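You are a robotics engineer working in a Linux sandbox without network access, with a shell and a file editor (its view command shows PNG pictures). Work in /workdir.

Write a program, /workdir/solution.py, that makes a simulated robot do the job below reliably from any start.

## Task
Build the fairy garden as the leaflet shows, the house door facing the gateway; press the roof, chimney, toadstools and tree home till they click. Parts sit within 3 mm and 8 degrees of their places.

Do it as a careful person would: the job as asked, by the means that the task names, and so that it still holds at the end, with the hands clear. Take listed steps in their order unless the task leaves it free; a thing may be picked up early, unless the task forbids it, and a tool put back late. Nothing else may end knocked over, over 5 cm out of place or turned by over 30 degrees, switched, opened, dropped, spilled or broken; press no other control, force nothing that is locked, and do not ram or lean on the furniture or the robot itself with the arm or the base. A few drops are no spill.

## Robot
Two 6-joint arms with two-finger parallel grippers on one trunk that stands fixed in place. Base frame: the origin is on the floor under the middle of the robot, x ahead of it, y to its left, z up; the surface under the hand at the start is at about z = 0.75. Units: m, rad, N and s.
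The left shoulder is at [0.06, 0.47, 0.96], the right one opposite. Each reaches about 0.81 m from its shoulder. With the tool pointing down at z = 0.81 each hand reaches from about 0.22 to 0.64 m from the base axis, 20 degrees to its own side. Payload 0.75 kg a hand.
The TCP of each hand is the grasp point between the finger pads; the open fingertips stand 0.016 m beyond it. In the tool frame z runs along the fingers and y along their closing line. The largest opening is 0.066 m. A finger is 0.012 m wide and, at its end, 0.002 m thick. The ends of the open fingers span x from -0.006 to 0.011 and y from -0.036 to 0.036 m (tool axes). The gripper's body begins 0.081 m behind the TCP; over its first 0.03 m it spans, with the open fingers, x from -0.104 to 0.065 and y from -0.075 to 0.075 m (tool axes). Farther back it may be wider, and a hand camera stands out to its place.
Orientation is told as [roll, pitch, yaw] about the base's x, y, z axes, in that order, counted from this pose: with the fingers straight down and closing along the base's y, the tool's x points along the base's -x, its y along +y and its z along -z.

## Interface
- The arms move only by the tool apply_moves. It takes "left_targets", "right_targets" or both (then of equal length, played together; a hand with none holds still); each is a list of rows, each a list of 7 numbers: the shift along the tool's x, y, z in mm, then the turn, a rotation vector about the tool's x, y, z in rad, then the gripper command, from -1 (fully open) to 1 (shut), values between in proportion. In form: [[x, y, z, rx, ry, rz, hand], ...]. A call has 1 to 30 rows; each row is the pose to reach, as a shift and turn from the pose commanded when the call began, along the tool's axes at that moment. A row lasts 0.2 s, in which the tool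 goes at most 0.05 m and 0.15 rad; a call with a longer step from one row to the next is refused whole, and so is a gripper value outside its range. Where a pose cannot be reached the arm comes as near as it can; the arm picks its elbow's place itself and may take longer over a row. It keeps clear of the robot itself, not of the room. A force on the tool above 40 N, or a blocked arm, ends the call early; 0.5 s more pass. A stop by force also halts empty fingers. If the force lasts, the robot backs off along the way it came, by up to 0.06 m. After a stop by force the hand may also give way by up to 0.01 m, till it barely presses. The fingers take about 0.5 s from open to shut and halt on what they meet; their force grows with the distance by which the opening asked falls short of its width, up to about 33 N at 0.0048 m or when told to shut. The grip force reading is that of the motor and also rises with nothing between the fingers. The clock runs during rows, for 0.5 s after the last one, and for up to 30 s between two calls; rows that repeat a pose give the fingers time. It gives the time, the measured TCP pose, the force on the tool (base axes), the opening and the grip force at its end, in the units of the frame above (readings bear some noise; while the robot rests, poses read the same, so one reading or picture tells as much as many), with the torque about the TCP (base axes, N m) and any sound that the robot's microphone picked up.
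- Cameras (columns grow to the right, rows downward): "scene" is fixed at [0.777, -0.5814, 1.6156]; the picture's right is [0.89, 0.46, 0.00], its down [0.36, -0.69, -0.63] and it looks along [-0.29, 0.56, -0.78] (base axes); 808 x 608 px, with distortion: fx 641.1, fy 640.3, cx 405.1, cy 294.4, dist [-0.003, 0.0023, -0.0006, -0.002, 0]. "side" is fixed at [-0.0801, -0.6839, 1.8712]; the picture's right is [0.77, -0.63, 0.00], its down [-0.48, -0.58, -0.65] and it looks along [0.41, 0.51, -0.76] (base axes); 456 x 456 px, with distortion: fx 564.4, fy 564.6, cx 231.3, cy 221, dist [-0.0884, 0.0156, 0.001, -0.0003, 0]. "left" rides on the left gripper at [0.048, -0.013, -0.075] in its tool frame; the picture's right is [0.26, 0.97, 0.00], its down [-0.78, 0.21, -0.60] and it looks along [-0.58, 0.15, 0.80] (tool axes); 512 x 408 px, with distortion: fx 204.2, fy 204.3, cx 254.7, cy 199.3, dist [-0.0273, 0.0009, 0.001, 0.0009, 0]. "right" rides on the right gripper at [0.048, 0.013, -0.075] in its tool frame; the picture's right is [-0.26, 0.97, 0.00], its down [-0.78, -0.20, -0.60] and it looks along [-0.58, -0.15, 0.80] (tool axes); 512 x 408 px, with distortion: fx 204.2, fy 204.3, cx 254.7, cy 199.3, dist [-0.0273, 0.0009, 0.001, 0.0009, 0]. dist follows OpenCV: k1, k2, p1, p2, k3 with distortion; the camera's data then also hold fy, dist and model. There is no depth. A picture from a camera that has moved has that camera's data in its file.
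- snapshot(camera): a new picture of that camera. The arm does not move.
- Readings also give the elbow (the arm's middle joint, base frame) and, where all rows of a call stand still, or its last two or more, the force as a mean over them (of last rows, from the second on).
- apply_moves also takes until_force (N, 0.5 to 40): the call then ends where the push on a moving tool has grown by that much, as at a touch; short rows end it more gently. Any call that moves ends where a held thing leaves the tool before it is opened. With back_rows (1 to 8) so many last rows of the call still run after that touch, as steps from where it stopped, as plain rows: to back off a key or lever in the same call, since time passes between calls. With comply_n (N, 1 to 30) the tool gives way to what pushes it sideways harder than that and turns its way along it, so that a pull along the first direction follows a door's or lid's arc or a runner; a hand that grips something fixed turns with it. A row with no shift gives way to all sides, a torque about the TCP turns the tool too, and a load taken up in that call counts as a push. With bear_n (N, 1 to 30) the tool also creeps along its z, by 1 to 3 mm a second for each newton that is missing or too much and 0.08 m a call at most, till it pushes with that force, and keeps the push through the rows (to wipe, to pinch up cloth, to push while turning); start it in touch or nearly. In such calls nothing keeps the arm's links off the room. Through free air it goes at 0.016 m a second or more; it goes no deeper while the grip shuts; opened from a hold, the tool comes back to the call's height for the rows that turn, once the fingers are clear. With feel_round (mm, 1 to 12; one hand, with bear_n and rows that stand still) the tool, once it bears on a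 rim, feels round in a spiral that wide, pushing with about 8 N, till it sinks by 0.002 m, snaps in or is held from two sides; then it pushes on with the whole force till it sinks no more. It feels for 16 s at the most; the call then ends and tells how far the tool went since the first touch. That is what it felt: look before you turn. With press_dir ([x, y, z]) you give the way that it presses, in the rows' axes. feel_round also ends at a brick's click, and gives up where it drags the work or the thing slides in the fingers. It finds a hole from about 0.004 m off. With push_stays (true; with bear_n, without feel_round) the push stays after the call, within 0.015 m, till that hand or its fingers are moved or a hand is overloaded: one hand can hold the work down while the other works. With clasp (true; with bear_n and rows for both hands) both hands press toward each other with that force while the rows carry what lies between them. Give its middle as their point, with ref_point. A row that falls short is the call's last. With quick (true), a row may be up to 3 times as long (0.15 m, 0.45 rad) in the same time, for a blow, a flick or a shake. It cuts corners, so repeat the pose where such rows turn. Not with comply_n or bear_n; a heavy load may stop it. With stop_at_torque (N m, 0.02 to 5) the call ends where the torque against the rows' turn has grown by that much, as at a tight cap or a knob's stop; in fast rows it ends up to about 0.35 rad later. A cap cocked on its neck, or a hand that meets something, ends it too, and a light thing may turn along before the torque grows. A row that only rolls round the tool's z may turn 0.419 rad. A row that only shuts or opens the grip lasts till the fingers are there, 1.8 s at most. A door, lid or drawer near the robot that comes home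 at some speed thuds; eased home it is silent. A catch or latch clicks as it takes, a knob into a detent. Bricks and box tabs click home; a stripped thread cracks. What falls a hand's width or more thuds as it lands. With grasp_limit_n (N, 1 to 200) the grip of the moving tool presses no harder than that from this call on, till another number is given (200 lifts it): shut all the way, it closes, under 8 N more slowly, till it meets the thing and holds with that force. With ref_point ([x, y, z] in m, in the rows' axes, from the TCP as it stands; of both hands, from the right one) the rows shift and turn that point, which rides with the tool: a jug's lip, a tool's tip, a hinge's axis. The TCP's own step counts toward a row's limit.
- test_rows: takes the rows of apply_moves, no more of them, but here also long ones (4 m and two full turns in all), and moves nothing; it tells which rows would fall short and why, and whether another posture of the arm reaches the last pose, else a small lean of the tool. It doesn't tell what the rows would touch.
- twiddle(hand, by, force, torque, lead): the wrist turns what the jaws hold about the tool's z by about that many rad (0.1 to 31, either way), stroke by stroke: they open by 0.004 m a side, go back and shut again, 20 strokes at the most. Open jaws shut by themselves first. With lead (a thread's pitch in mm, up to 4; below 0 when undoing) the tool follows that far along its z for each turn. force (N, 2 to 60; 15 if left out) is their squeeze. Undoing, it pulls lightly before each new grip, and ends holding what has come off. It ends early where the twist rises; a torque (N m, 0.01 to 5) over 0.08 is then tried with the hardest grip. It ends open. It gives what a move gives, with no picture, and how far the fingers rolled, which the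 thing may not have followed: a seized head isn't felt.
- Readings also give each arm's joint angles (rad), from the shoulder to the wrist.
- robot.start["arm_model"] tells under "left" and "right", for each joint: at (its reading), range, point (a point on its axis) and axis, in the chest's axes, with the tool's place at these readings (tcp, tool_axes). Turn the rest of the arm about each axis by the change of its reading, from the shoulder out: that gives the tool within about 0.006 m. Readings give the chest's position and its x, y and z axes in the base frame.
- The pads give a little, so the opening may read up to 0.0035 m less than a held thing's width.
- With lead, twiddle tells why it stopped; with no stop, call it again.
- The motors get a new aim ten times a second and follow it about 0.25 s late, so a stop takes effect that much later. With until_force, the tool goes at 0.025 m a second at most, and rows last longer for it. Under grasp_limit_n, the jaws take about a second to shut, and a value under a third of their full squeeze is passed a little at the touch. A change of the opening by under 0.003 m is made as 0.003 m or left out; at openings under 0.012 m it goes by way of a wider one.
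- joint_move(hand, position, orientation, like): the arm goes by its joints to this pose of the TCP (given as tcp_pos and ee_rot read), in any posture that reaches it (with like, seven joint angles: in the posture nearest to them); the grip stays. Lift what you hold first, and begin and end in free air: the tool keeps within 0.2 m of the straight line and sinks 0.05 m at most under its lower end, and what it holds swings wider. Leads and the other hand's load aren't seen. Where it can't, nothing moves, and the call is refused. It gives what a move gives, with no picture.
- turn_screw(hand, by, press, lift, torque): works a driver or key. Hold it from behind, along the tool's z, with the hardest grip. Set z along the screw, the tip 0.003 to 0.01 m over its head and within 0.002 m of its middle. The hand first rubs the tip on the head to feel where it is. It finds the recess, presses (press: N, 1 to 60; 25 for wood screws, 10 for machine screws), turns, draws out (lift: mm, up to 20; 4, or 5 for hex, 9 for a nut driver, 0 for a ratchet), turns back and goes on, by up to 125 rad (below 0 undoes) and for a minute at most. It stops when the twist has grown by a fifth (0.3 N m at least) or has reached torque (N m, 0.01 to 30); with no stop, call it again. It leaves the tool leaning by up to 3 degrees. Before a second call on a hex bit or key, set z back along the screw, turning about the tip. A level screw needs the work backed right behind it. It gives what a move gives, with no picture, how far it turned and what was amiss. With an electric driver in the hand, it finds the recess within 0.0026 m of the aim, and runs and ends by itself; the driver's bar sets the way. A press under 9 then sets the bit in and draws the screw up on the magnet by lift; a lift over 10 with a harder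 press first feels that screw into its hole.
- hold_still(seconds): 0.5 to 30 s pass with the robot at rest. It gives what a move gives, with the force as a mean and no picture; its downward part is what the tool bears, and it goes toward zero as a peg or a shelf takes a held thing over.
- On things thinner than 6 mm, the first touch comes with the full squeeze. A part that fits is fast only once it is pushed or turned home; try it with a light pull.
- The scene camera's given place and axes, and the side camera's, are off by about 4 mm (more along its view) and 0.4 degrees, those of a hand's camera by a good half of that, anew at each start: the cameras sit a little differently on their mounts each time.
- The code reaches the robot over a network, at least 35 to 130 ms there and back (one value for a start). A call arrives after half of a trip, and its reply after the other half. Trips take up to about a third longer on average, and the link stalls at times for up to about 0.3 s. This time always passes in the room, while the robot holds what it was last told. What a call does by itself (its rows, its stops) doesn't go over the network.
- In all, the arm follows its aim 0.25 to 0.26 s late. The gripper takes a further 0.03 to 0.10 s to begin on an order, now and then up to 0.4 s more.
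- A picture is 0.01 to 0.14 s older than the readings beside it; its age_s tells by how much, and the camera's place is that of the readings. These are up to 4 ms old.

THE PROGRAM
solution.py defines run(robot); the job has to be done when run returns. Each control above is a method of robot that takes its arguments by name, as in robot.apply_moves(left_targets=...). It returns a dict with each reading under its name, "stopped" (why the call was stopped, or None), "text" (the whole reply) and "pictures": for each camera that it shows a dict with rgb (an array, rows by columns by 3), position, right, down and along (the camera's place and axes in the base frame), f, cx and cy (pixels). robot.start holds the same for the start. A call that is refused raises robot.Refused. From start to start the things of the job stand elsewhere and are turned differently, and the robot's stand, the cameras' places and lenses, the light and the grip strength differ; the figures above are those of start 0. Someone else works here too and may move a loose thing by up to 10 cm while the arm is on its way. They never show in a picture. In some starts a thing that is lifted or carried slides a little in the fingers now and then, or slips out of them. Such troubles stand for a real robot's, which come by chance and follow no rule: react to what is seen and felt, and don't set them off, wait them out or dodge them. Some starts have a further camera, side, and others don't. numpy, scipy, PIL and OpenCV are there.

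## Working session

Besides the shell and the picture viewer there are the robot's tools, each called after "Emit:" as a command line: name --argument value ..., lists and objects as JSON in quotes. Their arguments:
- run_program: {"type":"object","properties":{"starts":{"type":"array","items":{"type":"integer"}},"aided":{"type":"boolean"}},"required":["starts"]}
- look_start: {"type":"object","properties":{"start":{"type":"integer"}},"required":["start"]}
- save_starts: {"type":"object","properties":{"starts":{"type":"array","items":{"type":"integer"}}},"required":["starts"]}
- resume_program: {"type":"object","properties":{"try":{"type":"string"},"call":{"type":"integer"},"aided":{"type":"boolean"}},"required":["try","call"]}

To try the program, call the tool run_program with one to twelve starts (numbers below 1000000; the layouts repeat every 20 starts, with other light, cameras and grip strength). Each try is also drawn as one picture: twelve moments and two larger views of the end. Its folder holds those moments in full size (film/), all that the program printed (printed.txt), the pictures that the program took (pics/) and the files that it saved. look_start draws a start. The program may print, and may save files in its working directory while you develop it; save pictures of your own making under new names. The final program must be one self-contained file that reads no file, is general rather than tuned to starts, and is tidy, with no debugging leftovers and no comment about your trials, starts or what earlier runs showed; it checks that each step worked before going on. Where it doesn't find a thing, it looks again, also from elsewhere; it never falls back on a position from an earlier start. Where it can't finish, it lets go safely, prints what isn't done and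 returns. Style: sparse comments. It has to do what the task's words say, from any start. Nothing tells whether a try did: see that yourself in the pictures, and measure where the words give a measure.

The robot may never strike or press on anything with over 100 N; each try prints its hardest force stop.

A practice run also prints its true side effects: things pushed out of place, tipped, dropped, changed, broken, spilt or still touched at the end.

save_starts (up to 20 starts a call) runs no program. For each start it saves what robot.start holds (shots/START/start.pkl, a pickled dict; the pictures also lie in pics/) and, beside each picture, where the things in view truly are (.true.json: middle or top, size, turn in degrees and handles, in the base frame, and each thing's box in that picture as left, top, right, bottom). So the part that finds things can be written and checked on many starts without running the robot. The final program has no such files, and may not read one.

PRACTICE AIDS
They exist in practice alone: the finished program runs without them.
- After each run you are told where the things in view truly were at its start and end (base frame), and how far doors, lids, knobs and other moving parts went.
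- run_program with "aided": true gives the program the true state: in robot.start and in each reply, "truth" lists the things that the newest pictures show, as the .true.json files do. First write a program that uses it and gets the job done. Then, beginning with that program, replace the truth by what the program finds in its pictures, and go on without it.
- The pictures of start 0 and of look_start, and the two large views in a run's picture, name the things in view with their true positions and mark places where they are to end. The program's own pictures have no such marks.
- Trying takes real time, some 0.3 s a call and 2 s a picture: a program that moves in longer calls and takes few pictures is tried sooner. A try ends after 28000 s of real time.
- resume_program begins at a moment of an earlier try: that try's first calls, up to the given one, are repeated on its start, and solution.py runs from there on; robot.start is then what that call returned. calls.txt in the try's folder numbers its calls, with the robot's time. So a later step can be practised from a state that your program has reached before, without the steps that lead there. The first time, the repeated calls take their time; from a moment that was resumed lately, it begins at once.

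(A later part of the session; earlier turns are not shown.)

```bash
cd /workdir && cat src/j_build.py
```

```text
# ---------------------------------------------------------------- building

BAY = np.array([0.365, 0.02, TABLE])
SPOTS = box(np.arange(0.27, 0.62, 0.03), np.arange(-0.33, 0.42, 0.03), [TABLE])
EASY = 5.0
SEARCH = level(np.vstack([np.zeros((3, 2)), polygon(1.2, 4), polygon(2.2, 6, phase=0.5)]), 0) * MM


def lane_gap(points, start, end):
    """How near the points come to the level line from start to end."""
    way = (end - start)[:2]
    offsets = (points - start)[:, :2]
    return norm(offsets - np.outer(np.clip(offsets @ way / max(way @ way, 1e-9), 0, 1), way)).min()


class Builder(Scout):
    def __init__(self, robot):
        super().__init__(robot)
        self.done, self.moored, self.upset = set(), None, False

    # ------------------------------------------------------------ planning

    def spots(self, part, room, rest):
        """Poses in which the part could be laid down that way, on a few roomy spots."""
        rings = np.concatenate([lathe((part.shape.radius + extra, 0), sides=16) for extra in (-0.01, 0.01, 0.03, 0.05)])
        taken = (room.sunk(SPOTS[:, None] + rings)[..., 2] > 0).reshape(len(SPOTS), 4, -1).mean(2)
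        cost = taken @ (300, 100, 3, 2) + 3 * norm((SPOTS - BAY) * (1, 0.5, 0)) + norm(SPOTS - part.middle)
        for _ in range(7):
            spot = SPOTS[cost.argmin()]
            if cost.min() < 6:
                yield from yawed(spot, rest, np.pi / 8, part.kind.period(rest) or 0.1)
            cost[norm(SPOTS - spot) < 0.08] = np.inf

    def plan(self, part, goal, reserved=()):
        """The part's next move: to its goal or, if that is awkward, to a spot on the table from where it is easier."""
        kind, room = part.kind, self.room(part)

        def costs(pose):
            return {hand: grasp_costs(hand, kind, pose, room) for hand in HANDS}

        def best(taking, leaving):
            return min((plain_move(hand, kind, taking[hand], leaving[hand]) for hand in HANDS), key=lambda move: move.cost)

        taking = costs(part.pose)
        leaving = {hand: np.where(kind.grasps[2] < 1.5, cost, np.inf) for hand, cost in costs(goal).items()}
        move = best(taking, leaving)
        cost = np.inf if reserved else move.cost
        log("direct", part.name, move.hand, move.cost, *(f"{hand} {taking[hand].min():.1f} {leaving[hand].min():.1f}" for hand in HANDS))  # dev
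        if cost > EASY:
            spots = list(self.spots(part, self.room(part, reserved=reserved), kind.rests[0]))
            if min(each.min() for each in taking.values()) > BLOCKED:
                wedged = min((wedged_move(hand, kind, part.pose, taking[hand], room) for hand in HANDS), key=lambda move: move.cost)
                log("  wedged", wedged.hand, wedged.cost, gap(np.eye(4), wedged.slant) / MM, wedged.width, wedged.opening)  # dev
                if wedged.cost < min(each.min() for each in taking.values()):
                    cost, move, wedged.spots = 0, wedged, spots
            for pose in spots if cost else ():
                there = costs(pose)
                first = best(taking, there)
                total = first.cost + (0 if reserved else 2) + min(best(there, leaving).cost, BLOCKED / 2 if reserved else np.inf)
                if total < cost:
                    cost, move, first.spots = total, first, [pose]
            log("  via", move.hand, cost, move.cost, move.spots and move.spots[0][:3, 3] / MM)  # dev
        if reserved and not move.spots and move.cost < BLOCKED:
            raise Mishap(f"there is no room to lay the {part.name} down")
        return move

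    def take(self, part, goal, reserved=()):
        """Finds the part, frees it if need be and picks it up; lays it down again if that is the plan."""
        if part.seat is None:
            self.search(part)
        for rakes_left in (4, 3, 2, 1, 0):
            if part.base is None and not self.study(part):
                raise Mishap(f"the {part.name} isn't where it was")
            move = self.plan(part, goal, reserved)
            if move.cost < BLOCKED or part.base or not rakes_left or not self.rake(part):
                break
        if move.cost > BLOCKED + 8 or reserved and not move.spots:
            raise Mishap(f"the {part.name} can't be gripped")
        self.pick(part, move)
        if move.spots:
            self.put(part, move.spots)

    # ------------------------------------------------------------ taking and leaving

    def hover(self, arm, tool, width):
        """Goes to a pose short of the tool's, with the fingers as wide as there is room for."""
        room, best = self.room(), (np.inf, None, None)
        for back, up, opening in product((BACK, 0.06), (0, 0.015, 0.035), (OPEN, (OPEN + width) / 2, width)):
            pose = shifted(backed(tool, back), up * Z)
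            near = np.clip(room.sunk(place(pose, skin(opening)))[:, 2].max() + 10, 0, None)
            cost = strain(solve(arm.hand, pose)) + 0.3 * near + 30 * (back + up + OPEN - opening)
            best = min(best, (cost, pose, opening), key=lambda option: option[0])
        if best[1] is None:
            raise Mishap("out of reach")
        self.park(self.other(arm))
        arm.open(best[2])
        self.travel(arm, solve(arm.hand, best[1]))

    def reach(self, arm, tool, opening):
        arm.fingers(opening)
        arm.go(backed(tool, 0.03), step=0.012, ease=(1,))
        arm.go(backed(tool, 0.012), step=0.009, learn=1)
        arm.approach(np.eye(4), tool, tool[:3, 2])

    def aim(self, arm, part, grasp, opening):
        """Hovers short of the grasp, corrects the arm by a look at the part and gives the part's pose."""
        self.hover(arm, part.pose @ grasp, opening)
        view = self.look(arm)
        fit = self.refit(part, [view], (4, 4, 3), np.multiply(self.freedom(part), 0.6))
        if fit.score < 0.45:
            raise Mishap(f"the {part.name} has moved")
        seen = place(fit.pose, part.shape.middle)[0]
        shift, sight = part.middle - seen, seen - view.eye
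        # the apparent size tells the height less well than the arm does, save for a roof that may stand on its block
        trusted = shift[2] if part.kind is ROOF else np.clip(shift[2] / 2, -2.5 * MM, 2.5 * MM)
        arm.correct(frame(pos=shift - (shift[2] - trusted) * sight / sight[2]))
        log("  aim", fit.score, shift / MM)  # dev
        return shifted(fit.pose, shift)

    def rake(self, part):
        """Draws a part away from what it lies against with the shut fingertips, if they get at it."""
        cost, hand, tool, way = raking(part.shape, part.pose, self.room(part))
        log("rake", hand, cost, way, (place(tool, np.array([PAD, 0, TIP]))[0] - part.middle) / MM)  # dev
        if cost > BLOCKED + 8:
            return False
        arm, grasp = self.arms[hand], inverse(part.pose) @ tool
        self.reach(arm, self.aim(arm, part, grasp, 0) @ grasp, 0)
        arm.go(shifted(arm.pose, 0.02 * way), step=0.003, learn=0)
        arm.go(shifted(arm.pose, 0.03 * Z), step=0.01)
        part.settle(shifted(part.pose, 0.012 * way))
        return True

    def pick(self, part, move):
        arm, opening = self.arms[move.hand], move.opening
        tool = self.aim(arm, part, move.grasp @ move.slant, opening) @ move.grasp
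        self.reach(arm, tool @ move.slant, opening)
        off = gap(np.eye(4), inverse(tool) @ arm.pose)
        arm.fingers(0)
        log("pick", part.name, arm.hand, "tilt", np.degrees(np.arccos(-tool[2, 2])), "off", off / MM, "width", arm.width / MM, move.width / MM)  # dev
        if abs(arm.width + 1.2 * MM - move.width) > 3.5 * MM:
            self.let_go(arm, opening)
            raise Mishap(f"the {part.name} isn't between the fingers")
        part.base, part.askew = arm, False
        part.seat = part.gripped = inverse(move.grasp @ twisted(np.eye(4), off * (1, 0, 1, 0, 1, 0)))
        arm.go(shifted(arm.pose, 0.025 * Z), step=0.01)

    def let_go(self, arm, opening):
        arm.relax()
        arm.fingers(opening)
        arm.go(backed(arm.pose, BACK), step=0.012)

    def berth(self, part, poses, turns=None):
        """The pose among these, or their like, in which the held part is best left; and the cost of that."""
        poses = np.reshape(poses, (-1, 1, 4, 4)) @ part.kind.turns[:turns if part.kind.even else 1]
        costs = tool_costs(part.base.hand, poses @ inverse(part.seat), opening_for(part.base.width), self.room())
        return poses.reshape(-1, 4, 4)[costs.argmin()], costs.min()

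    def put(self, part, spots=None):
        """Lays the held part down in one of these poses, else wherever there is room, else just as it hangs."""
        arm, room = part.base, self.room()
        hanging = resting(part.shape, DOWN @ part.seat[:3, :3])
        for poses in (spots or [], *(list(self.spots(part, room, rest)) for rest in (part.kind.rests[0], hanging))):
            pose, cost = self.berth(part, poses) if poses else (None, np.inf)
            if cost < BLOCKED + 8:
                break
        if cost == np.inf:
            raise Mishap(f"there is no room to lay the {part.name} down")
        self.park(self.other(arm))
        self.travel(arm, solve(arm.hand, shifted(pose, 0.025 * Z) @ inverse(part.seat)))
        arm.go(shifted(pose, 0.008 * Z) @ inverse(part.seat), step=0.01, learn=1)
        arm.approach(part.seat, shifted(pose, -0.003 * Z))
        log("put", part.name, gap(pose, part.pose) / MM, arm.force)  # dev
        part.settle(grounded(part.shape, part.pose))
        self.let_go(arm, opening_for(arm.width + 2 * MM))

    # ------------------------------------------------------------ the saucer

    def mind_saucer(self):
        """Sees to it that the saucer is known and stands where both hands reach all of it."""
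        for _ in range(4):
            if self.lost:
                self.empty_hands()
                self.survey()
            elif self.astray:
                self.circle_saucer()
            if self.moored is not None and norm((self.saucer.middle - self.moored)[:2]) < 0.025:
                return
            self.empty_hands()
            self.fetch_saucer()
        raise Mishap("the saucer can't be brought within reach")

    def fetch_saucer(self):
        """Pulls the saucer by its rim toward the bay, if that is worth it, after clearing its way."""
        start, best = self.saucer.pose[:3, 3], (np.inf, None, None)
        around = [thing for thing in self.known(self.saucer) if thing.base is None]
        outlines = [np.vstack([np.linspace(hull, np.roll(hull, 1, 0), 8).reshape(-1, 3) for hull in
                               [thing.corners[ConvexHull(thing.corners[:, :2]).vertices]]]) for thing in around]
        for spot in [start, *(BAY + shifts(0.075, 0.015) + 0.055 * X)]:
            blocking = [thing for thing, outline in zip(around, outlines)
                        if lane_gap(outline, start, spot) < min(0.146, lane_gap(outline, start, start) - 0.002)]
            cost = (norm((spot - BAY) / 0.03) ** 2 + 3 * (spot is not start)
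                    + sum(50 if thing.kind in (None, BLOCK) else 1.5 for thing in blocking))
            best = min(best, (cost, spot, blocking), key=lambda option: option[0])
        _, spot, blocking = best
        log("bay", start / MM, spot / MM, best[0], [thing.name for thing in blocking])  # dev
        if spot is not start:
            end = shifted(self.saucer.pose, spot - start)
            lane = [np.vstack([centre + lathe((0.145, 0.03)) for centre in (start, spot)])]
            for part in blocking:
                self.take(part, end @ frame(pos=0.03 * Z), lane)
            self.drag(end)
        self.moored, self.astray = spot, True

    def drag(self, end):
        start, room, best = self.saucer.pose, self.room(self.saucer), (np.inf, None, None)
        way = unit(end[:3, 3] - start[:3, 3])
        for arm, side, tilt in product(self.arms.values(), (1, -1), np.arange(-0.6, 0.65, 0.1)):
            grasp = (inverse(start) @ pointing(start[:3, 3] + 0.1234 * way + 0.0325 * Z, heading(way) + side * np.pi / 2, tilt)
                     @ frame(pos=(-PAD, 0, 0.002 - TIP)))
            tools = np.array([start, end]) @ grasp
            cost = np.sum(strain(solve(arm.hand, tools)) + room.crowding(tools, np.full(2, 0.022))) + 3 * tilt ** 2
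            best = min(best, (cost, arm, grasp), key=lambda option: option[0])
        _, arm, grasp = best
        if arm is None:
            raise Mishap("the saucer is out of reach")
        self.hover(arm, start @ grasp, 0.022)
        self.locate(arm)
        self.reach(arm, start @ grasp, 0.022)
        arm.fingers(0)
        log("rim", arm.hand, best[0], arm.width / MM, gap(start @ grasp, arm.pose) / MM)  # dev
        try:
            for _ in range(2 if 2 * MM < arm.width < 10 * MM else 0):
                pull = np.clip(norm(gap(arm.pose, end @ grasp)[:2]) / MM, 0, 10)
                arm.go(end @ grasp, step=0.015, learn=0, forces=np.outer((0.5, 1), pull * way))
                log("  dragged", gap(end @ grasp, arm.pose) / MM, arm.force, arm.width / MM)  # dev
                if norm(gap(end @ grasp, arm.pose)[:2]) < 0.015:
                    break
        finally:
            self.saucer.settle(shifted(start, gap(start @ grasp, arm.pose)[:3] * (1, 1, 0)))
            self.astray = True
            self.let_go(arm, 0.022)

    # ------------------------------------------------------------ fitting a part

    def sight(self, part, base, seat, cameras):
        """Measures how the part sits in the fingers, and gives the true pose of its seat on the base."""
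        arm, goal, part.seat = part.base, base.pose @ seat, part.gripped
        views = self.locate(*cameras)
        axes, slack = arm.pose[:3, :3], ((2, 0.7, 2), (0.7, 1.2 if part.kind.steady else 3, 0.7))
        fit = self.refit(part, views[:1], *slack, axes)
        turned = (fit.score < 0.7 or fit.surprise > 4) and self.regain(part, views)
        if part.kind in STALKS and part.ends < 0.3 and self.tell_ends(part, views):
            part.gripped, turned = part.seat, True
        found = self.triangulate(views, {part: part.doubt(*slack, axes)})
        pose, score = found[part]
        log("  in hand", round(score, 2), gap(part.pose, pose) @ np.kron(np.eye(2), axes) / MM, gap(base.pose, found[base][0])[:3] / MM)  # dev
        if score < 0.45:
            raise Mishap(f"the {part.name} has slipped in the fingers")
        part.settle(pose, arm)
        if turned and self.berth(part, goal, 1)[1] > BLOCKED + 10:
            raise Mishap(f"the {part.name} has turned in the fingers")
        return found[base][0] @ seat

    def enter(self, part, base, seat, depth, cameras):
        """Tries gently for the hole, a little farther aside after each miss; gives how far the part is from home."""
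        arm = part.base
        goal = self.sight(part, base, seat, cameras)
        for aside in SEARCH:
            def over(height):
                return shifted(goal, aside + (depth + height * MM) * Z)

            for height in (22, 14):
                arm.go(over(height) @ inverse(part.seat), step=0.006, learn=1)
            arm.approach(part.seat, over(7))
            goal = self.sight(part, base, seat, cameras)
            off = gap(over(7), part.pose)
            if norm(off[:2]) > 3.5 * MM or norm(off[3:]) > 0.05 or off[2] < -4 * MM:
                log("  again", off / MM)  # dev
                continue
            arm.approach(part.seat, over(1))
            log("  at", aside[:2] / MM, gap(over(0), part.pose) / MM, report(self, part))  # dev
            for steer in (0.4, 0, 0):
                arm.creep(part.seat, over(0), -Z, STEP, steer)
            left = gap(goal, part.pose)[2]
            log("  in", gap(goal, part.pose) / MM, arm.force)  # dev
            if left < depth - 3 * MM or arm.clicked:
                return left
            arm.go(shifted(arm.pose, 0.012 * Z), step=0.006)
        raise Mishap(f"the {part.name} doesn't go in")

    def insert(self, part, base, seat, depth, clicks):
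        arm, watcher = part.base, self.other(part.base)
        goal, cost = self.berth(part, base.pose @ seat)
        if cost > BLOCKED + 8:
            return self.put(part)
        seat, entry = inverse(base.pose) @ goal, shifted(goal, depth * Z)
        self.park(watcher)
        self.travel(arm, solve(arm.hand, shifted(entry, 0.018 * Z) @ inverse(part.seat)))
        points = place(entry, lathe((0.008, 0.003), (0.008, 0.012), (0.02, 0.003), sides=6))
        bearing = heading(points.mean(0) - arm.camera(arm.q)[:3, 3])
        cameras = [arm, watcher][:1 + self.vantage(watcher, points, 0.15, crosswise(bearing), [part, base])]
        arm.clicked = False
        left = self.enter(part, base, seat, depth, cameras)
        part.settle(base.pose @ seat, base)
        try:
            arm.press(range(8, 28, 3) if clicks else [4], max(left, 0) + 3 * MM)
        finally:
            part.clicked = arm.clicked
        self.let_go(arm, opening_for(arm.width + 2 * MM))
        self.check(part, clicks, cameras)

    def inspect(self, part, views):
        """The fitted part's true pose, and how well it shows there."""
        pose, score = self.triangulate(views, {part: part.doubt((1, 1, 2), (1.5, 1.5, 3))})[part]
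        log("  left", part.clicked, round(score, 2), gap(part.pose, pose) / MM, report(self, part))  # dev
        return pose, score

    def check(self, part, clicks, cameras=()):
        """Makes sure that the part sits in its place, by a second look if need be; if not, it counts as loose again."""
        limits = np.array([3.5 * MM, 8 * MM, 0.15, np.inf] if clicks else [2.5 * MM, 2.5 * MM, 0.09, 0.055 if part.kind is HOUSE else 0.1])
        for second in (False, True):
            if second or not cameras:
                cameras, bearing = [], heading(part.middle - SHOULDER["left"]) - 0.5 * second
                for arm in self.arms.values():
                    dislike = crosswise(bearing) if cameras else sloping(0.75, bearing)
                    cameras += [arm] * self.vantage(arm, part.corners[::3], 0.15, dislike, [part])
            pose, score = self.inspect(part, self.locate(*cameras))
            shift, turning = place(pose, part.shape.middle)[0] - part.middle, gap(part.pose, pose)[3:]
            if score > 0.55 and np.all((norm(shift[:2]), shift[2], norm(turning[:2]), abs(turning[2]) * (not part.kind.round)) < limits):
                return
        part.settle(pose)
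        part.clicked, part.askew = False, True
        raise Mishap(f"the {part.name} doesn't sit right")

    def press_home(self, part):
        """Presses on the part's top with both fingertips."""
        corners, room = part.shape.corners, self.room(part)
        top = place(part.pose, corners[norm(corners[:, :2]) > 2.8 * MM, 2].max() * Z)[0]
        tools = pointing(top, *np.array(list(product(np.arange(24) * np.pi / 12, (-0.2, 0, 0.2)))).T) @ frame(pos=(-PAD, 0, -TIP))
        costs = np.array([tool_costs(hand, tools, 0.012, room) + 20 * (1 + tools[:, 2, 2]) for hand in HANDS])
        if costs.min() > BLOCKED:
            raise Mishap(f"the {part.name} can't be pressed")
        hand, best = np.unravel_index(costs.argmin(), costs.shape)
        arm = self.arms[HANDS[hand]]
        self.hover(arm, tools[best], 0.007)
        seen = place(self.inspect(part, self.locate(arm))[0] @ inverse(part.pose), top)[0]
        self.reach(arm, shifted(tools[best], seen - top - MM * Z), 0.007)
        arm.clicked = False
        try:
            arm.press(range(8, 33, 4), 6 * MM)
        finally:
            part.clicked = arm.clicked
        self.let_go(arm, 0.007)
        self.check(part, True, [arm])

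    def install(self, part, base, seat, depth, clicks):
        for _ in range(7):
            self.mind_saucer()
            if isinstance(part.base, Arm):
                self.insert(part, base, seat, depth, clicks)
            elif part.base is not base:
                self.empty_hands()
                self.take(part, base.pose @ seat)
            elif clicks and not part.clicked:
                self.press_home(part)
            else:
                return
        raise Mishap(f"the {part.name} can't be brought home")

    def empty_hands(self):
        for arm in self.arms.values():
            for part in self.held(arm):
                self.put(part)

    def recover(self):
        """Brings both hands clear after a mishap."""
        for arm in self.arms.values():
            arm.relax()
            for part in self.held(arm) if arm.width < 2 * MM else ():
                part.settle(None)
            if norm(arm.joints - PARKED[arm.hand]) > 0.2:
                if not self.held(arm):
                    arm.fingers(opening_for(arm.width))
                arm.follow(arm.between(arm.joints, raised(arm.hand, arm.joints, 0.03), 0.4))
        for arm in self.arms.values():
            self.park(arm)

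    def persist(self, tries, action, *arguments):
        for _ in range(tries):
            try:
                if self.upset:
                    self.recover()
                self.upset = False
                action(*arguments)
                return True
            except Mishap as mishap:
                log("MISHAP", mishap)  # dev
                self.upset = True
        return False

    def begin(self):
        for arm in self.arms.values():
            arm.swing(forward(arm.hand, PARKED[arm.hand]))

    def build(self):
        for name, _, base, seat, depth, clicks in STEPS if self.persist(5, self.mind_saucer) else ():
            if name not in self.done and (base == "saucer" or base in self.done):
                checkpoint(self, name)  # dev
                if self.persist(4, self.install, self.named[name], self.named[base], seat, depth * MM, clicks):
                    self.done.add(name)
        self.persist(3, self.empty_hands)
        for arm in self.arms.values():
            self.persist(3, self.park, arm)
```

```bash
cd /workdir && cat src/h_job.py src/i_scout.py
```

```text
# ---------------------------------------------------------------- both arms among the things

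class Thing:
    """Its seat is its pose on its base: another thing, an arm, or None for the room."""

    def __init__(self, name, shape, kind=None):
        self.name, self.shape, self.kind = name, shape, kind
        self.base = self.seat = self.gripped = None
        self.clicked = self.askew = False
        self.ends = 0.0

    @property
    def pose(self):
        return self.base.pose @ self.seat if self.base else self.seat

    @property
    def root(self):
        return self.base.root if isinstance(self.base, Thing) else self

    def doubt(self, shift, turning, axes=np.eye(3)):
        """Its twists if it may be so many mm and degrees off."""
        return spread(np.multiply(shift, MM), np.radians(turning), self.pose[:3, :3] @ self.shape.middle, axes)

    def settle(self, pose, base=None):
        self.base, self.seat = base, inverse(base.pose) @ pose if base else pose

    def reversed(self, pose):
        """The pose with a stalk's two ends swapped."""
        return pose @ frame(about(X, np.pi), 2 * self.shape.pieces[1].mean(0))

    @property
    def middle(self):
        return place(self.pose, self.shape.middle)[0]

    @property
    def corners(self):
        return place(self.pose, self.shape.corners)


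def sloping(elevation, azimuth=None):
    """Rates lines of sight by how far they are from this slope and bearing."""
    def dislike(rays):
        aside = 0 if azimuth is None else wrap(heading(rays) - azimuth)
        return 4 * (np.arcsin(-rays[:, 2]) - elevation) ** 2 + 2 * aside ** 2
    return dislike


def crosswise(bearing):
    """Prefers low lines of sight square to the bearing."""
    return lambda rays: sloping(0.55)(rays) + 4 * np.cos(heading(rays) - bearing) ** 2


class Hands:
    def __init__(self, robot):
        self.robot = robot
        self.arms = {hand: Arm(robot, hand) for hand in HANDS}
        self.things = []

    def other(self, arm):
        return self.arms[HANDS[arm.hand == "left"]]

    def known(self, *without):
        return [thing for thing in self.things if thing.seat is not None and thing not in without]

    def others(self, *without):
        return [(thing.shape, thing.pose) for thing in self.known(*without)]

    def room(self, *without, reserved=()):
        return Room([*reserved, *(place(thing.pose, solid) for thing in self.known(*without)
                                  if not isinstance(thing.base, Arm) for solid in thing.shape.solids)])

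    def held(self, arm):
        return [thing for thing in self.things if thing.base is arm]

    def load(self, arm):
        return np.vstack([np.zeros((0, 3))] + [place(thing.seat, thing.shape.corners[::2]) for thing in self.held(arm)])

    def neighbour(self, arm):
        other = self.other(arm)
        return cKDTree(bulk(other.hand, other.joints, other.width, self.load(other)))

    def travel(self, arm, goal, most=np.inf):
        """Goes to these joint angles, unless the way there is riskier than most."""
        if not np.all(np.isfinite(goal)):
            raise Mishap("out of reach")
        if norm(goal - arm.joints) > 0.06:
            risk, path = route(arm, goal, self.room(), self.neighbour(arm), self.load(arm))
            log("  risk", arm.hand, risk, len(path), risk > most) if risk > 1 else None  # dev
            if risk > most:
                return False
            arm.bias = np.zeros(6)
            arm.follow(path)
        return True

    def park(self, arm):
        self.travel(arm, PARKED[arm.hand])

    def look(self, arm):
        picture = self.robot.snapshot(camera=arm.hand)["pictures"][arm.hand]
        readings = solve(arm.hand, camera_pose(picture) @ inverse(arm.mount))
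        view = View(picture, arm.camera(readings), arm.screens()[:2] + self.other(arm).screens() + [PLATE])
        view.arm, view.readings = arm, readings
        looked(view)  # dev
        return view

    @staticmethod
    def renew(view):
        """Brings the camera's pose in line with what is now known of its arm."""
        view.move(view.arm.camera(view.readings), riding=2)

    def vantage(self, arm, points, distance, dislike, without=()):
        """Moves the hand's camera to where it sees the points well; dislike rates the lines of sight."""
        azimuth, tilt, lean, away = np.array(list(product(np.arange(24) * np.pi / 12, np.arange(-0.5, 1.1, 0.2),
                                                          (0.15, 0.3, 0.45, 0.7), distance * np.array([1, 1.2, 1.5, 2])))).T
        tools = pointing(np.zeros(3), azimuth, tilt)
        rays = np.einsum("nij,nj->ni", tools[:, :3, :3], np.c_[-np.sin(lean), 0 * lean, np.cos(lean)])
        eyes = points.mean(0) - rays * away[:, None]
        q = solve(arm.hand, shifted(tools, eyes - tools[:, :3, :3] @ arm.mount[:3, 3]))
        cost = (strain(q) + 3 * np.log(away / distance) + dislike(rays) + 2 * np.abs(lean - 0.33)
                + 0.15 * np.nan_to_num(norm(q - arm.joints)))
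        order = np.argsort(cost)[:min(600, np.isfinite(cost).sum())]
        cloud = bulk(arm.hand, q[order], OPEN, every=5)
        clear = ((self.room().sunk(cloud)[..., 2].max(1) < -20)
                 & np.isinf(self.neighbour(arm).query(cloud, distance_upper_bound=0.04)[0].min(1)))
        screens, order = self.others(*without) + self.other(arm).screens() + [PLATE], order[clear][:80]
        cost = cost[order] + [8 * screened(eyes[k], points, screens).mean() for k in order]
        for _ in range(4):
            if np.isfinite(cost).any():
                goal = q[order[cost.argmin()]]
                if not self.held(arm):
                    arm.open(OPEN)
                if self.travel(arm, goal, 30):
                    return True
                cost[norm(q[order] - goal) < 0.6] = np.inf
        return False

    def refit(self, thing, views, shift, turning, axes=np.eye(3), pose=None):
        """Fits a thing that may be so many mm and degrees off."""
        pose = thing.pose if pose is None else pose
        basis = spread(np.multiply(shift, MM), np.radians(turning), pose[:3, :3] @ thing.shape.middle, axes)
        fit = seek(thing.shape, pose, basis, views, self.others(thing))
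        fitted(thing, views, pose, fit)  # dev
        return fit


# ---------------------------------------------------------------- knowing where things are

# the left hand's round over the table, which the right hand mirrors: x, y, z, azimuth, tilt
ROUND = np.array([(0.38, 0.36, 0.92, -1.2, -0.4), (0.38, 0.12, 0.92, -0.8, -0.4), (0.38, 0.2, 0.98, 0, -0.4),
                  (0.5, 0.2, 0.92, 0.8, -0.4), (0.5, 0.36, 0.92, 0.4, -0.4), (0.56, 0.44, 0.92, 0.4, -0.2),
                  (0.62, 0.2, 0.92, 0, 0.4), (0.62, 0.2, 0.92, -0.8, 0.4)])
PLAINEST_FIRST = ["roof", "red cap", "square stone", "three-sided stone", "flower pot", "tree", "house", "round stone",
                  "block", "orange cap", "chimney", "tall stalk", "short stalk"]
PLAIN, SURE, LIKELY = 1.15, 0.85, 0.6
ARM_DOUBT = 1.8 * MM, 0.005


def grounded(shape, pose):
    return shifted(pose, (TABLE - place(pose, shape.corners)[:, 2].min()) * Z)


def door_votes(view, pose, others):
    """How well each of the house's turns puts the door and windows on the dark patches of its wall."""
    degrees, votes = np.arange(0, 360, 10), np.zeros(36)
    aside = np.abs(180 - (degrees + 180) % 360)
    door, window = np.interp(aside, (15, 24), (1, 0)), np.interp(np.abs(aside - 62.5), (9, 18), (1, 0))
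    for height, pattern in ((19, door), (24, door), (34, door + window)):
        points, normals = house_wall(degrees, np.full(36, height))
        points, normals = place(pose, points * MM), normals @ pose[:3, :3].T
        pixels = view.project(points)
        shown = ((np.sum(unit(view.eye - points) * normals, 1) > 0.25) & view.inside(pixels)
                 & ~screened(view.eye, points, view.screens + others))
        if shown.sum() > 5:
            red = view.read(view.image, pixels)[:, 0] + 5
            dark = np.clip(np.log(np.percentile(red[shown], 75) / red) / 0.5, 0, 1)
            votes += [np.roll(pattern, k) @ (shown * (2 * dark - 1)) for k in range(36)]
    return votes


class Scout(Hands):
    def __init__(self, robot):
        super().__init__(robot)
        shapes = {"saucer": SAUCER, "rack": RACK, "leaflet": LEAFLET}
        kinds = {"block": BLOCK, **{name: kind for name, kind, *_ in STEPS}}
        self.named = {name: Thing(name, shape) for name, shape in shapes.items()}
        self.named.update({name: Thing(name, kind.shape, kind) for name, kind in kinds.items()})
        self.things = list(self.named.values())
        self.saucer, self.rack = self.named["saucer"], self.named["rack"]
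        self.sightings, self.marks, self.overview = [], [], []
        self.lost = self.astray = True

    def learn(self, view, fit, moved=False):
        """Calibrates the arms by one more sighting of the saucer."""
        if fit is None or fit.score < 0.6 or fit.count < 50:
            return False
        if moved:
            self.marks.append(frame(about(Z, heading(fit.pose[:3, 0])), np.r_[fit.pose[:2, 3], TABLE]))
        self.sightings.append((view.arm.hand, view.readings, len(self.marks) - 1, inverse(fit.pose) @ view.pose,
                               sighting_weight(view, fit)))
        self.marks = calibrate(self.arms, self.sightings, self.marks)
        self.saucer.settle(self.marks[-1])
        return True

    def garden(self):
        """The saucer with the parts that sit in it."""
        return Group([(SAUCER, np.eye(4))] + [(thing.shape, inverse(self.saucer.pose) @ thing.pose)
                                              for thing in self.known(self.saucer) if thing.root is self.saucer])

    def fit_saucer(self, view, shift, turning):
        pose, others = self.saucer.pose, self.others(*(thing for thing in self.things if thing.root is self.saucer))
        fit = seek(self.garden(), pose, camera_spread(view, pose, shift, turning), [view], others)
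        fitted(self.saucer, [view], pose, fit)  # dev
        return fit

    def sweep(self, arm):
        side, views = 1 if arm.hand == "left" else -1, []
        arm.open(OPEN)
        arm.bias = np.zeros(6)
        for x, y, z, azimuth, tilt in ROUND * (1, side, 1, side, 1):
            arm.swing(pointing([x, y, z], azimuth, tilt))
            views.append(self.look(arm))
        arm.swing(forward(arm.hand, PARKED[arm.hand]))
        return views

    def survey(self):
        """Both hands look over the whole table; calibrates them and finds everything that lies loose."""
        views, moved = [], True
        for arm in self.arms.values():
            self.park(arm)
        for arm in self.arms.values():
            own = self.sweep(arm)
            fit, first = find_saucer(own, self.garden())
            if self.learn(first, fit, moved):
                moved = False
                for view in sorted(own, key=lambda view: norm(view.eye - self.saucer.middle)):
                    self.renew(view)
                    if view is not first:
                        self.learn(view, self.fit_saucer(view, 0.004, 0.025))
            views += own
        if moved:
            raise Mishap("the saucer isn't to be seen")
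        for view in views:
            self.renew(view)
        if self.rack.seat is None:
            self.find_fixtures(Survey(views, self.others(), 0.015))
        self.overview, self.lost, self.astray = views, False, False
        self.find_loose()

    def find_loose(self):
        """Finds the parts that lie on the table, and takes a closer look where there is doubt."""
        loose, doubtful = [self.named[name] for name in PLAINEST_FIRST if self.named[name].base is None], []
        for thing in loose:
            thing.settle(None)
        survey = Survey(self.overview, self.others())
        for thing in loose:
            leads = [(rating, pose) for rating, pose in survey.find(thing.kind, self.others()) if rating > LIKELY]
            for rating, pose in leads[:1]:
                log("found", thing.name, rating, pose[:3, 3] / MM, np.degrees(np.arccos(pose[2, 2])), *(r for r, _ in leads[1:2]))  # dev
                thing.askew = False
                if thing.kind is not BLOCK or rating > SURE:
                    thing.settle(grounded(thing.shape, pose))
                if thing.kind is not BLOCK and (rating < SURE or rating < PLAIN and len(leads) > 1 and rating < leads[1][0] + 0.25):
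                    doubtful.append((thing, leads))
        block, roof = self.named["block"], self.named["roof"]
        if block.seat is None and roof.seat is not None and roof.base is None:
            block.settle(frame(pos=np.r_[roof.middle[:2], TABLE]))
        for thing, leads in doubtful:
            self.follow_up(thing, leads)

    def follow_up(self, part, leads):
        for rating, pose in leads[:3]:
            part.settle(pose)
            if rating > LIKELY and self.study(part):
                return
        part.settle(None)

    def rummage(self, part, views, count, also=()):
        """Leads to a part that may lean on something, or lie on the lawn or the rack."""
        others = self.others(part, self.saucer, self.rack)
        survey = Survey(views, others, supports=[(thing.shape, thing.pose) for thing in (self.saucer, self.rack)])
        leads = survey.find(part.kind, others, count, True, also)
        log("rummage", part.name, *(x for r, p in leads[:3] for x in (r, place(p, part.shape.middle)[0] / MM, np.degrees(np.arccos(p[2, 2])))))  # dev
        return leads

    def search(self, part):
        """Looks everywhere for a part that has gone astray."""
        self.survey()
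        if part.seat is None:
            self.follow_up(part, self.rummage(part, self.overview, 6))
        if part.seat is None:
            raise Mishap(f"the {part.name} isn't to be seen")

    def find_fixtures(self, survey):
        rack, leaflet = find_rack(survey, self.others()), find_leaflet(survey, self.others())
        if not rack or not leaflet:
            raise Mishap("the rack or the leaflet isn't to be seen")
        log("rack", rack.score, "leaflet", leaflet.score)  # dev
        self.rack.settle(grounded(RACK, rack.pose))
        self.named["leaflet"].settle(leaflet.pose)
        for name, spot in RACKED.items():
            self.named[name].settle(self.rack.pose @ spot, self.rack)
        for shape in survey.clutter(self.others()):
            self.things.append(Thing("clutter", shape))
            self.things[-1].settle(frame(pos=TABLE * Z))

    def circle_saucer(self):
        """Both hands look at the saucer from several sides, which finds it anew and calibrates them there."""
        moved = True
        for arm in (arm for arm in self.arms.values() if not self.held(arm)):
            self.park(self.other(arm))
            arm.bias = np.zeros(6)
            for aside, elevation, distance in ((0, 1.2, 0.28), (1.1, 0.9, 0.2), (0.5, 0.6, 0.2), (-0.5, 0.7, 0.18), (-1.1, 1.0, 0.22)):
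                dislike = sloping(elevation, heading(self.saucer.middle - SHOULDER[arm.hand]) + aside)
                if self.vantage(arm, place(self.saucer.pose, lathe((80, LAWN), sides=6) * MM), distance, dislike, [self.saucer]):
                    view = self.look(arm)
                    fit = find_saucer([view], self.garden())[0] if moved else self.fit_saucer(view, 0.004, 0.02)
                    moved = not self.learn(view, fit, moved) and moved
        self.lost = self.astray = moved
        if moved:
            raise Mishap("the saucer isn't where it was")

    def locate(self, *arms):
        """A picture by each arm, whose place is corrected by the saucer in it; the saucer may have crept, too."""
        for arm in arms:
            arm.bias = np.zeros(6)
        views, found = [self.look(arm) for arm in arms], {}
        for view in views:
            fit = self.fit_saucer(view, 0.002, 0.008)
            if fit.score < 0.6:
                fit = max(fit, self.fit_saucer(view, 0.005, 0.02), key=lambda fit: fit.score - 0.02 * fit.surprise)
            if fit.score > 0.45 and fit.count > 20:
                found[view] = fit.pose
        if not found:
            self.astray = True
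            raise Mishap("the saucer isn't where it was")
        crept = np.mean([gap(self.saucer.pose, pose) for pose in found.values()], 0)
        self.saucer.settle(twisted(self.saucer.pose, crept * (0.2, 0.2, 0, 0, 0, 0.2)))
        for view, pose in found.items():
            view.arm.correct(self.saucer.pose @ inverse(pose))
            self.renew(view)
        return views

    def triangulate(self, views, doubts):
        """Fits the garden, the doubted things and the arms to the views at once; gives each thing's pose and score."""
        garden = [thing for thing in self.known() if thing.root is self.saucer]
        doubts = {**{thing: thing.doubt(0.5, 0.7) * (thing is not self.saucer) for thing in garden}, **doubts}
        owners, terms, scores = [view.arm for view in views] + list(doubts), [], dict.fromkeys(doubts, 0)
        for view, (thing, doubt) in product(views, doubts.items()):
            pose, others, blocks = thing.pose, self.others(thing), {thing: doubt}
            if len(view.outline(thing.shape, pose, others, thing.shape.detail)[0]) < 15:
                continue
            for arm, sign in ((view.arm, -1), (thing.base, 1)):
                if isinstance(arm, Arm):
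                    blocks[arm] = blocks.get(arm, 0) + sign * spread(*ARM_DOUBT, (arm.pose - pose)[:3, 3])
            basis = np.hstack([blocks.get(owner, np.zeros((6, 6))) for owner in owners])
            fit = seek(thing.shape, pose, basis, [view], others)
            fitted(thing, [view], pose, fit)  # dev
            scores[thing] = max(scores[thing], fit.score * min(1, fit.count / 30))
            if fit.score > 0.5:
                terms.append((basis, gap(pose, fit.pose), firmness(thing.shape, fit, view.eye)))
        x = fuse(*map(np.array, zip(*terms))) if terms else np.zeros(6 * len(owners))
        x = dict(zip(owners, x.reshape(-1, 6)))
        for view in views:
            view.arm.correct(twisted(view.arm.pose, spread(*ARM_DOUBT) @ x[view.arm]) @ inverse(view.arm.pose))
            self.renew(view)
        return {thing: (twisted(thing.pose, doubt @ x[thing]), scores[thing]) for thing, doubt in doubts.items()}

    def regain(self, part, views):
        """Searches for a held part that may have turned or slid between the fingers."""
        arm, others, before = part.base, self.others(part), part.gripped
        pad, axes = arm.pose @ frame(pos=(PAD, 0, TIP - 4 * MM)), arm.pose[:3, :3]
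        poses = pad @ frame(about(Y, np.radians(np.arange(-60, 61, 4)))) @ inverse(pad) @ part.pose
        paints = [likeness(tinted(view, bare(view, self.others())), part.kind.colours) for view in views]
        found = scan(part.shape, poses, views, others, shifts(0.01, 0.00125)[:, (0, 2, 1)] @ axes.T, paints)
        fits = [self.refit(part, views, (1, 0.7, 1), (1, 2, 1), axes, pose) for pose in [part.pose] + [pose for _, pose in found[:4]]]
        ratings = [fit.score + scan(part.shape, [fit.pose], views, others, shifts(MM, MM), paints)[0][0] for fit in fits]
        log("  regain", *ratings, gap(part.pose, fits[np.argmax(ratings)].pose) @ np.kron(np.eye(2), axes) / MM)  # dev
        if max(ratings) > ratings[0] + 0.05:
            part.settle(fits[np.argmax(ratings)].pose, arm)
            part.gripped = part.seat
        return part.gripped is not before

    def freedom(self, thing):
        """By how many degrees a loose thing's tilt and heading may be off."""
        if thing.kind in (ROOF, TREE) or thing.askew:
            return 5, 5, 5 * (thing.kind is not ROOF)
        return 0.5, 0.5, 5 if thing.kind is None or thing.kind.period(thing.pose) else 0

    def study(self, part):
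        """Looks closely at a loose part, from more sides if need be, and brings it and its neighbours up to date."""
        arm, views, best = self.arms["left" if part.middle[1] > 0 else "right"], [], (0, None, None)
        bearing, before = heading(part.middle - SHOULDER[arm.hand]), part.pose
        self.park(self.other(arm))
        for distance, elevation, azimuth in ((0.14, 1.2, None), (0.21, 1.3, None), (0.15, 0.85, bearing + 1), (0.15, 0.85, bearing - 1)):
            if best[0] > PLAIN or not self.vantage(arm, part.corners[::3], distance, sloping(elevation, azimuth), [part]):
                continue
            view, others = self.look(arm), self.others(part)
            views.append(view)
            self.refresh_around(part, view)
            found = [(rating, norm(place(pose, part.shape.middle)[0] - part.middle) > 0.025, pose)
                     for rating, pose in Survey([view], others).find(part.kind, others, 3)]
            log("study", part.name, *(f"{r:.2f}/{norm(place(p, part.shape.middle)[0] - part.middle) / MM:.0f}" for r, _, p in found[:5]))  # dev
            rating, moved, pose = max(found, key=lambda option: option[0] - 0.25 * option[1], default=(0, False, None))
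            if rating - 0.25 * moved > max(SURE, best[0]):
                part.settle(pose)
                best = (SURE if moved else rating), pose, view
        leads = self.rummage(part, views, 2, [part.middle]) if views and best[0] < PLAIN else []
        part.askew = bool(leads) and leads[0][0] > max(SURE, best[0] + 0.12)
        if not part.askew and best[0] < SURE:
            part.settle(None)
            return False
        part.settle(leads[0][1] if part.askew else best[1])
        self.examine(arm, part, views[-1] if part.askew else best[2], before)
        return True

    def refresh_around(self, part, view):
        for thing in self.known(part):
            near = norm((thing.middle - part.middle)[:2]) < thing.shape.radius + 0.08
            if near and thing.base is None and not thing.askew and (thing.kind or thing is self.rack):
                fit = self.refit(thing, [view], (5, 5, 1.5), (0.5, 0.5, self.freedom(thing)[2] if thing.kind else 1))
                if fit.score > 0.55 and fit.count > 30:
                    thing.settle(grounded(thing.shape, fit.pose))

    def examine(self, arm, part, view, before):
        """Fits a part closely, and finds out what doesn't show at a glance: a stalk's ends, the door, what the roof stands on."""
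        if not part.askew:
            part.settle(self.refit(part, [view], (2, 2, 2), self.freedom(part)).pose)
            sight, lift = part.middle - view.eye, part.corners[:, 2].min() - TABLE
            part.settle(shifted(part.pose, -lift * sight / sight[2]))
        if part.kind in STALKS:
            along = part.pose[:3, 2] @ before[:3, 2]
            part.ends *= np.sign(along) * (abs(along) > 0.9)
            self.tell_ends(part, [view])
            for aside in (1.57, -1.57, 0.8):
                dislike = sloping(0.9, heading(part.pose[:3, 2]) + aside)
                if part.ends < 0.1 and self.vantage(arm, part.corners[::3], 0.115, dislike, [part]):
                    self.tell_ends(part, [self.look(arm)])
        elif part.kind is HOUSE:
            self.find_door(arm, part, view)
        elif part.kind is ROOF:
            self.find_pedestal(arm, part)

    def tell_ends(self, stalk, views):
        """Adds to the evidence on which end is the foot; true if that has changed."""
        for view in views:
            fit = self.refit(stalk, [view], (2, 2, 2), (2, 2, 3))
            fits = [self.refit(stalk, [view], (0.5, 0.5, 0.5), (1, 1, 1), pose=pose) for pose in (fit.pose, stalk.reversed(fit.pose))]
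            stalk.ends += (fits[0].score - fits[1].score) * (fit.count > 40)
            log("  ends", stalk.ends, *(fit.score for fit in fits))  # dev
        swapped, stalk.ends = stalk.ends < 0, abs(stalk.ends)
        if swapped:
            stalk.settle(stalk.reversed(stalk.pose), stalk.base)
        return swapped

    def find_pedestal(self, arm, roof):
        """If the roof may stand on its block, looks under it for the way that the block is turned."""
        block = self.named["block"]
        if block.seat is None or norm((block.middle - roof.middle)[:2]) < 0.02:
            foot = roof.pose[:3, 3] * (1, 1, 0) + TABLE * Z
            if self.vantage(arm, foot + lathe((0.02, 0.008), sides=6), 0.14, sloping(0.4), [roof, block]):
                view = self.look(arm)
                seen = self.refit(roof, [view], (3, 3, 7), (1, 1, 0)).pose
                others = self.others(roof, block) + [(roof.shape, seen)]
                paints = [likeness(tinted(view, bare(view, others)), BLOCK.colours)]
                poses = yawed(seen[:3, 3], frame(pos=-9 * MM * Z), 0.06, np.pi / 2)
                score, pose = scan(PEDESTAL, poses, [view], others, shifts(0.002, 0.001), paints)[0]
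                log("pedestal", score, np.degrees(heading(pose[:3, 0])), seen[:3, 3] / MM, foot / MM)  # dev
                if score > 0.25:
                    block.shape = PEDESTAL
                    block.settle(frame(pose[:3, :3], foot))
                    roof.settle(frame(pos=foot + 9 * MM * Z))

    def find_door(self, arm, house, view):
        votes, first = 0, heading(house.middle - view.eye)
        for aside in (0, 1.5, -1.5, 3):
            if self.vantage(arm, house.corners[::3], 0.15, sloping(0.75, first + aside), [house]):
                view = self.look(arm)
                spot = self.refit(house, [view], (4, 4, 3), (0.5, 0.5, 0)).pose
                votes = votes + door_votes(view, spot, self.others(house))
                rivals = np.roll(votes, -votes.argmax())[3:-2]
                log("door", votes.argmax() * 10, votes.max(), rivals.max())  # dev
                if votes.max() > rivals.max() + 2:
                    turned = spot @ frame(about(Z, np.radians(10 * votes.argmax())))
                    return house.settle(self.refit(house, [view], (1, 1, 1), (0.3, 0.3, 6), pose=turned).pose)
        raise Mishap("the door isn't to be seen")
```

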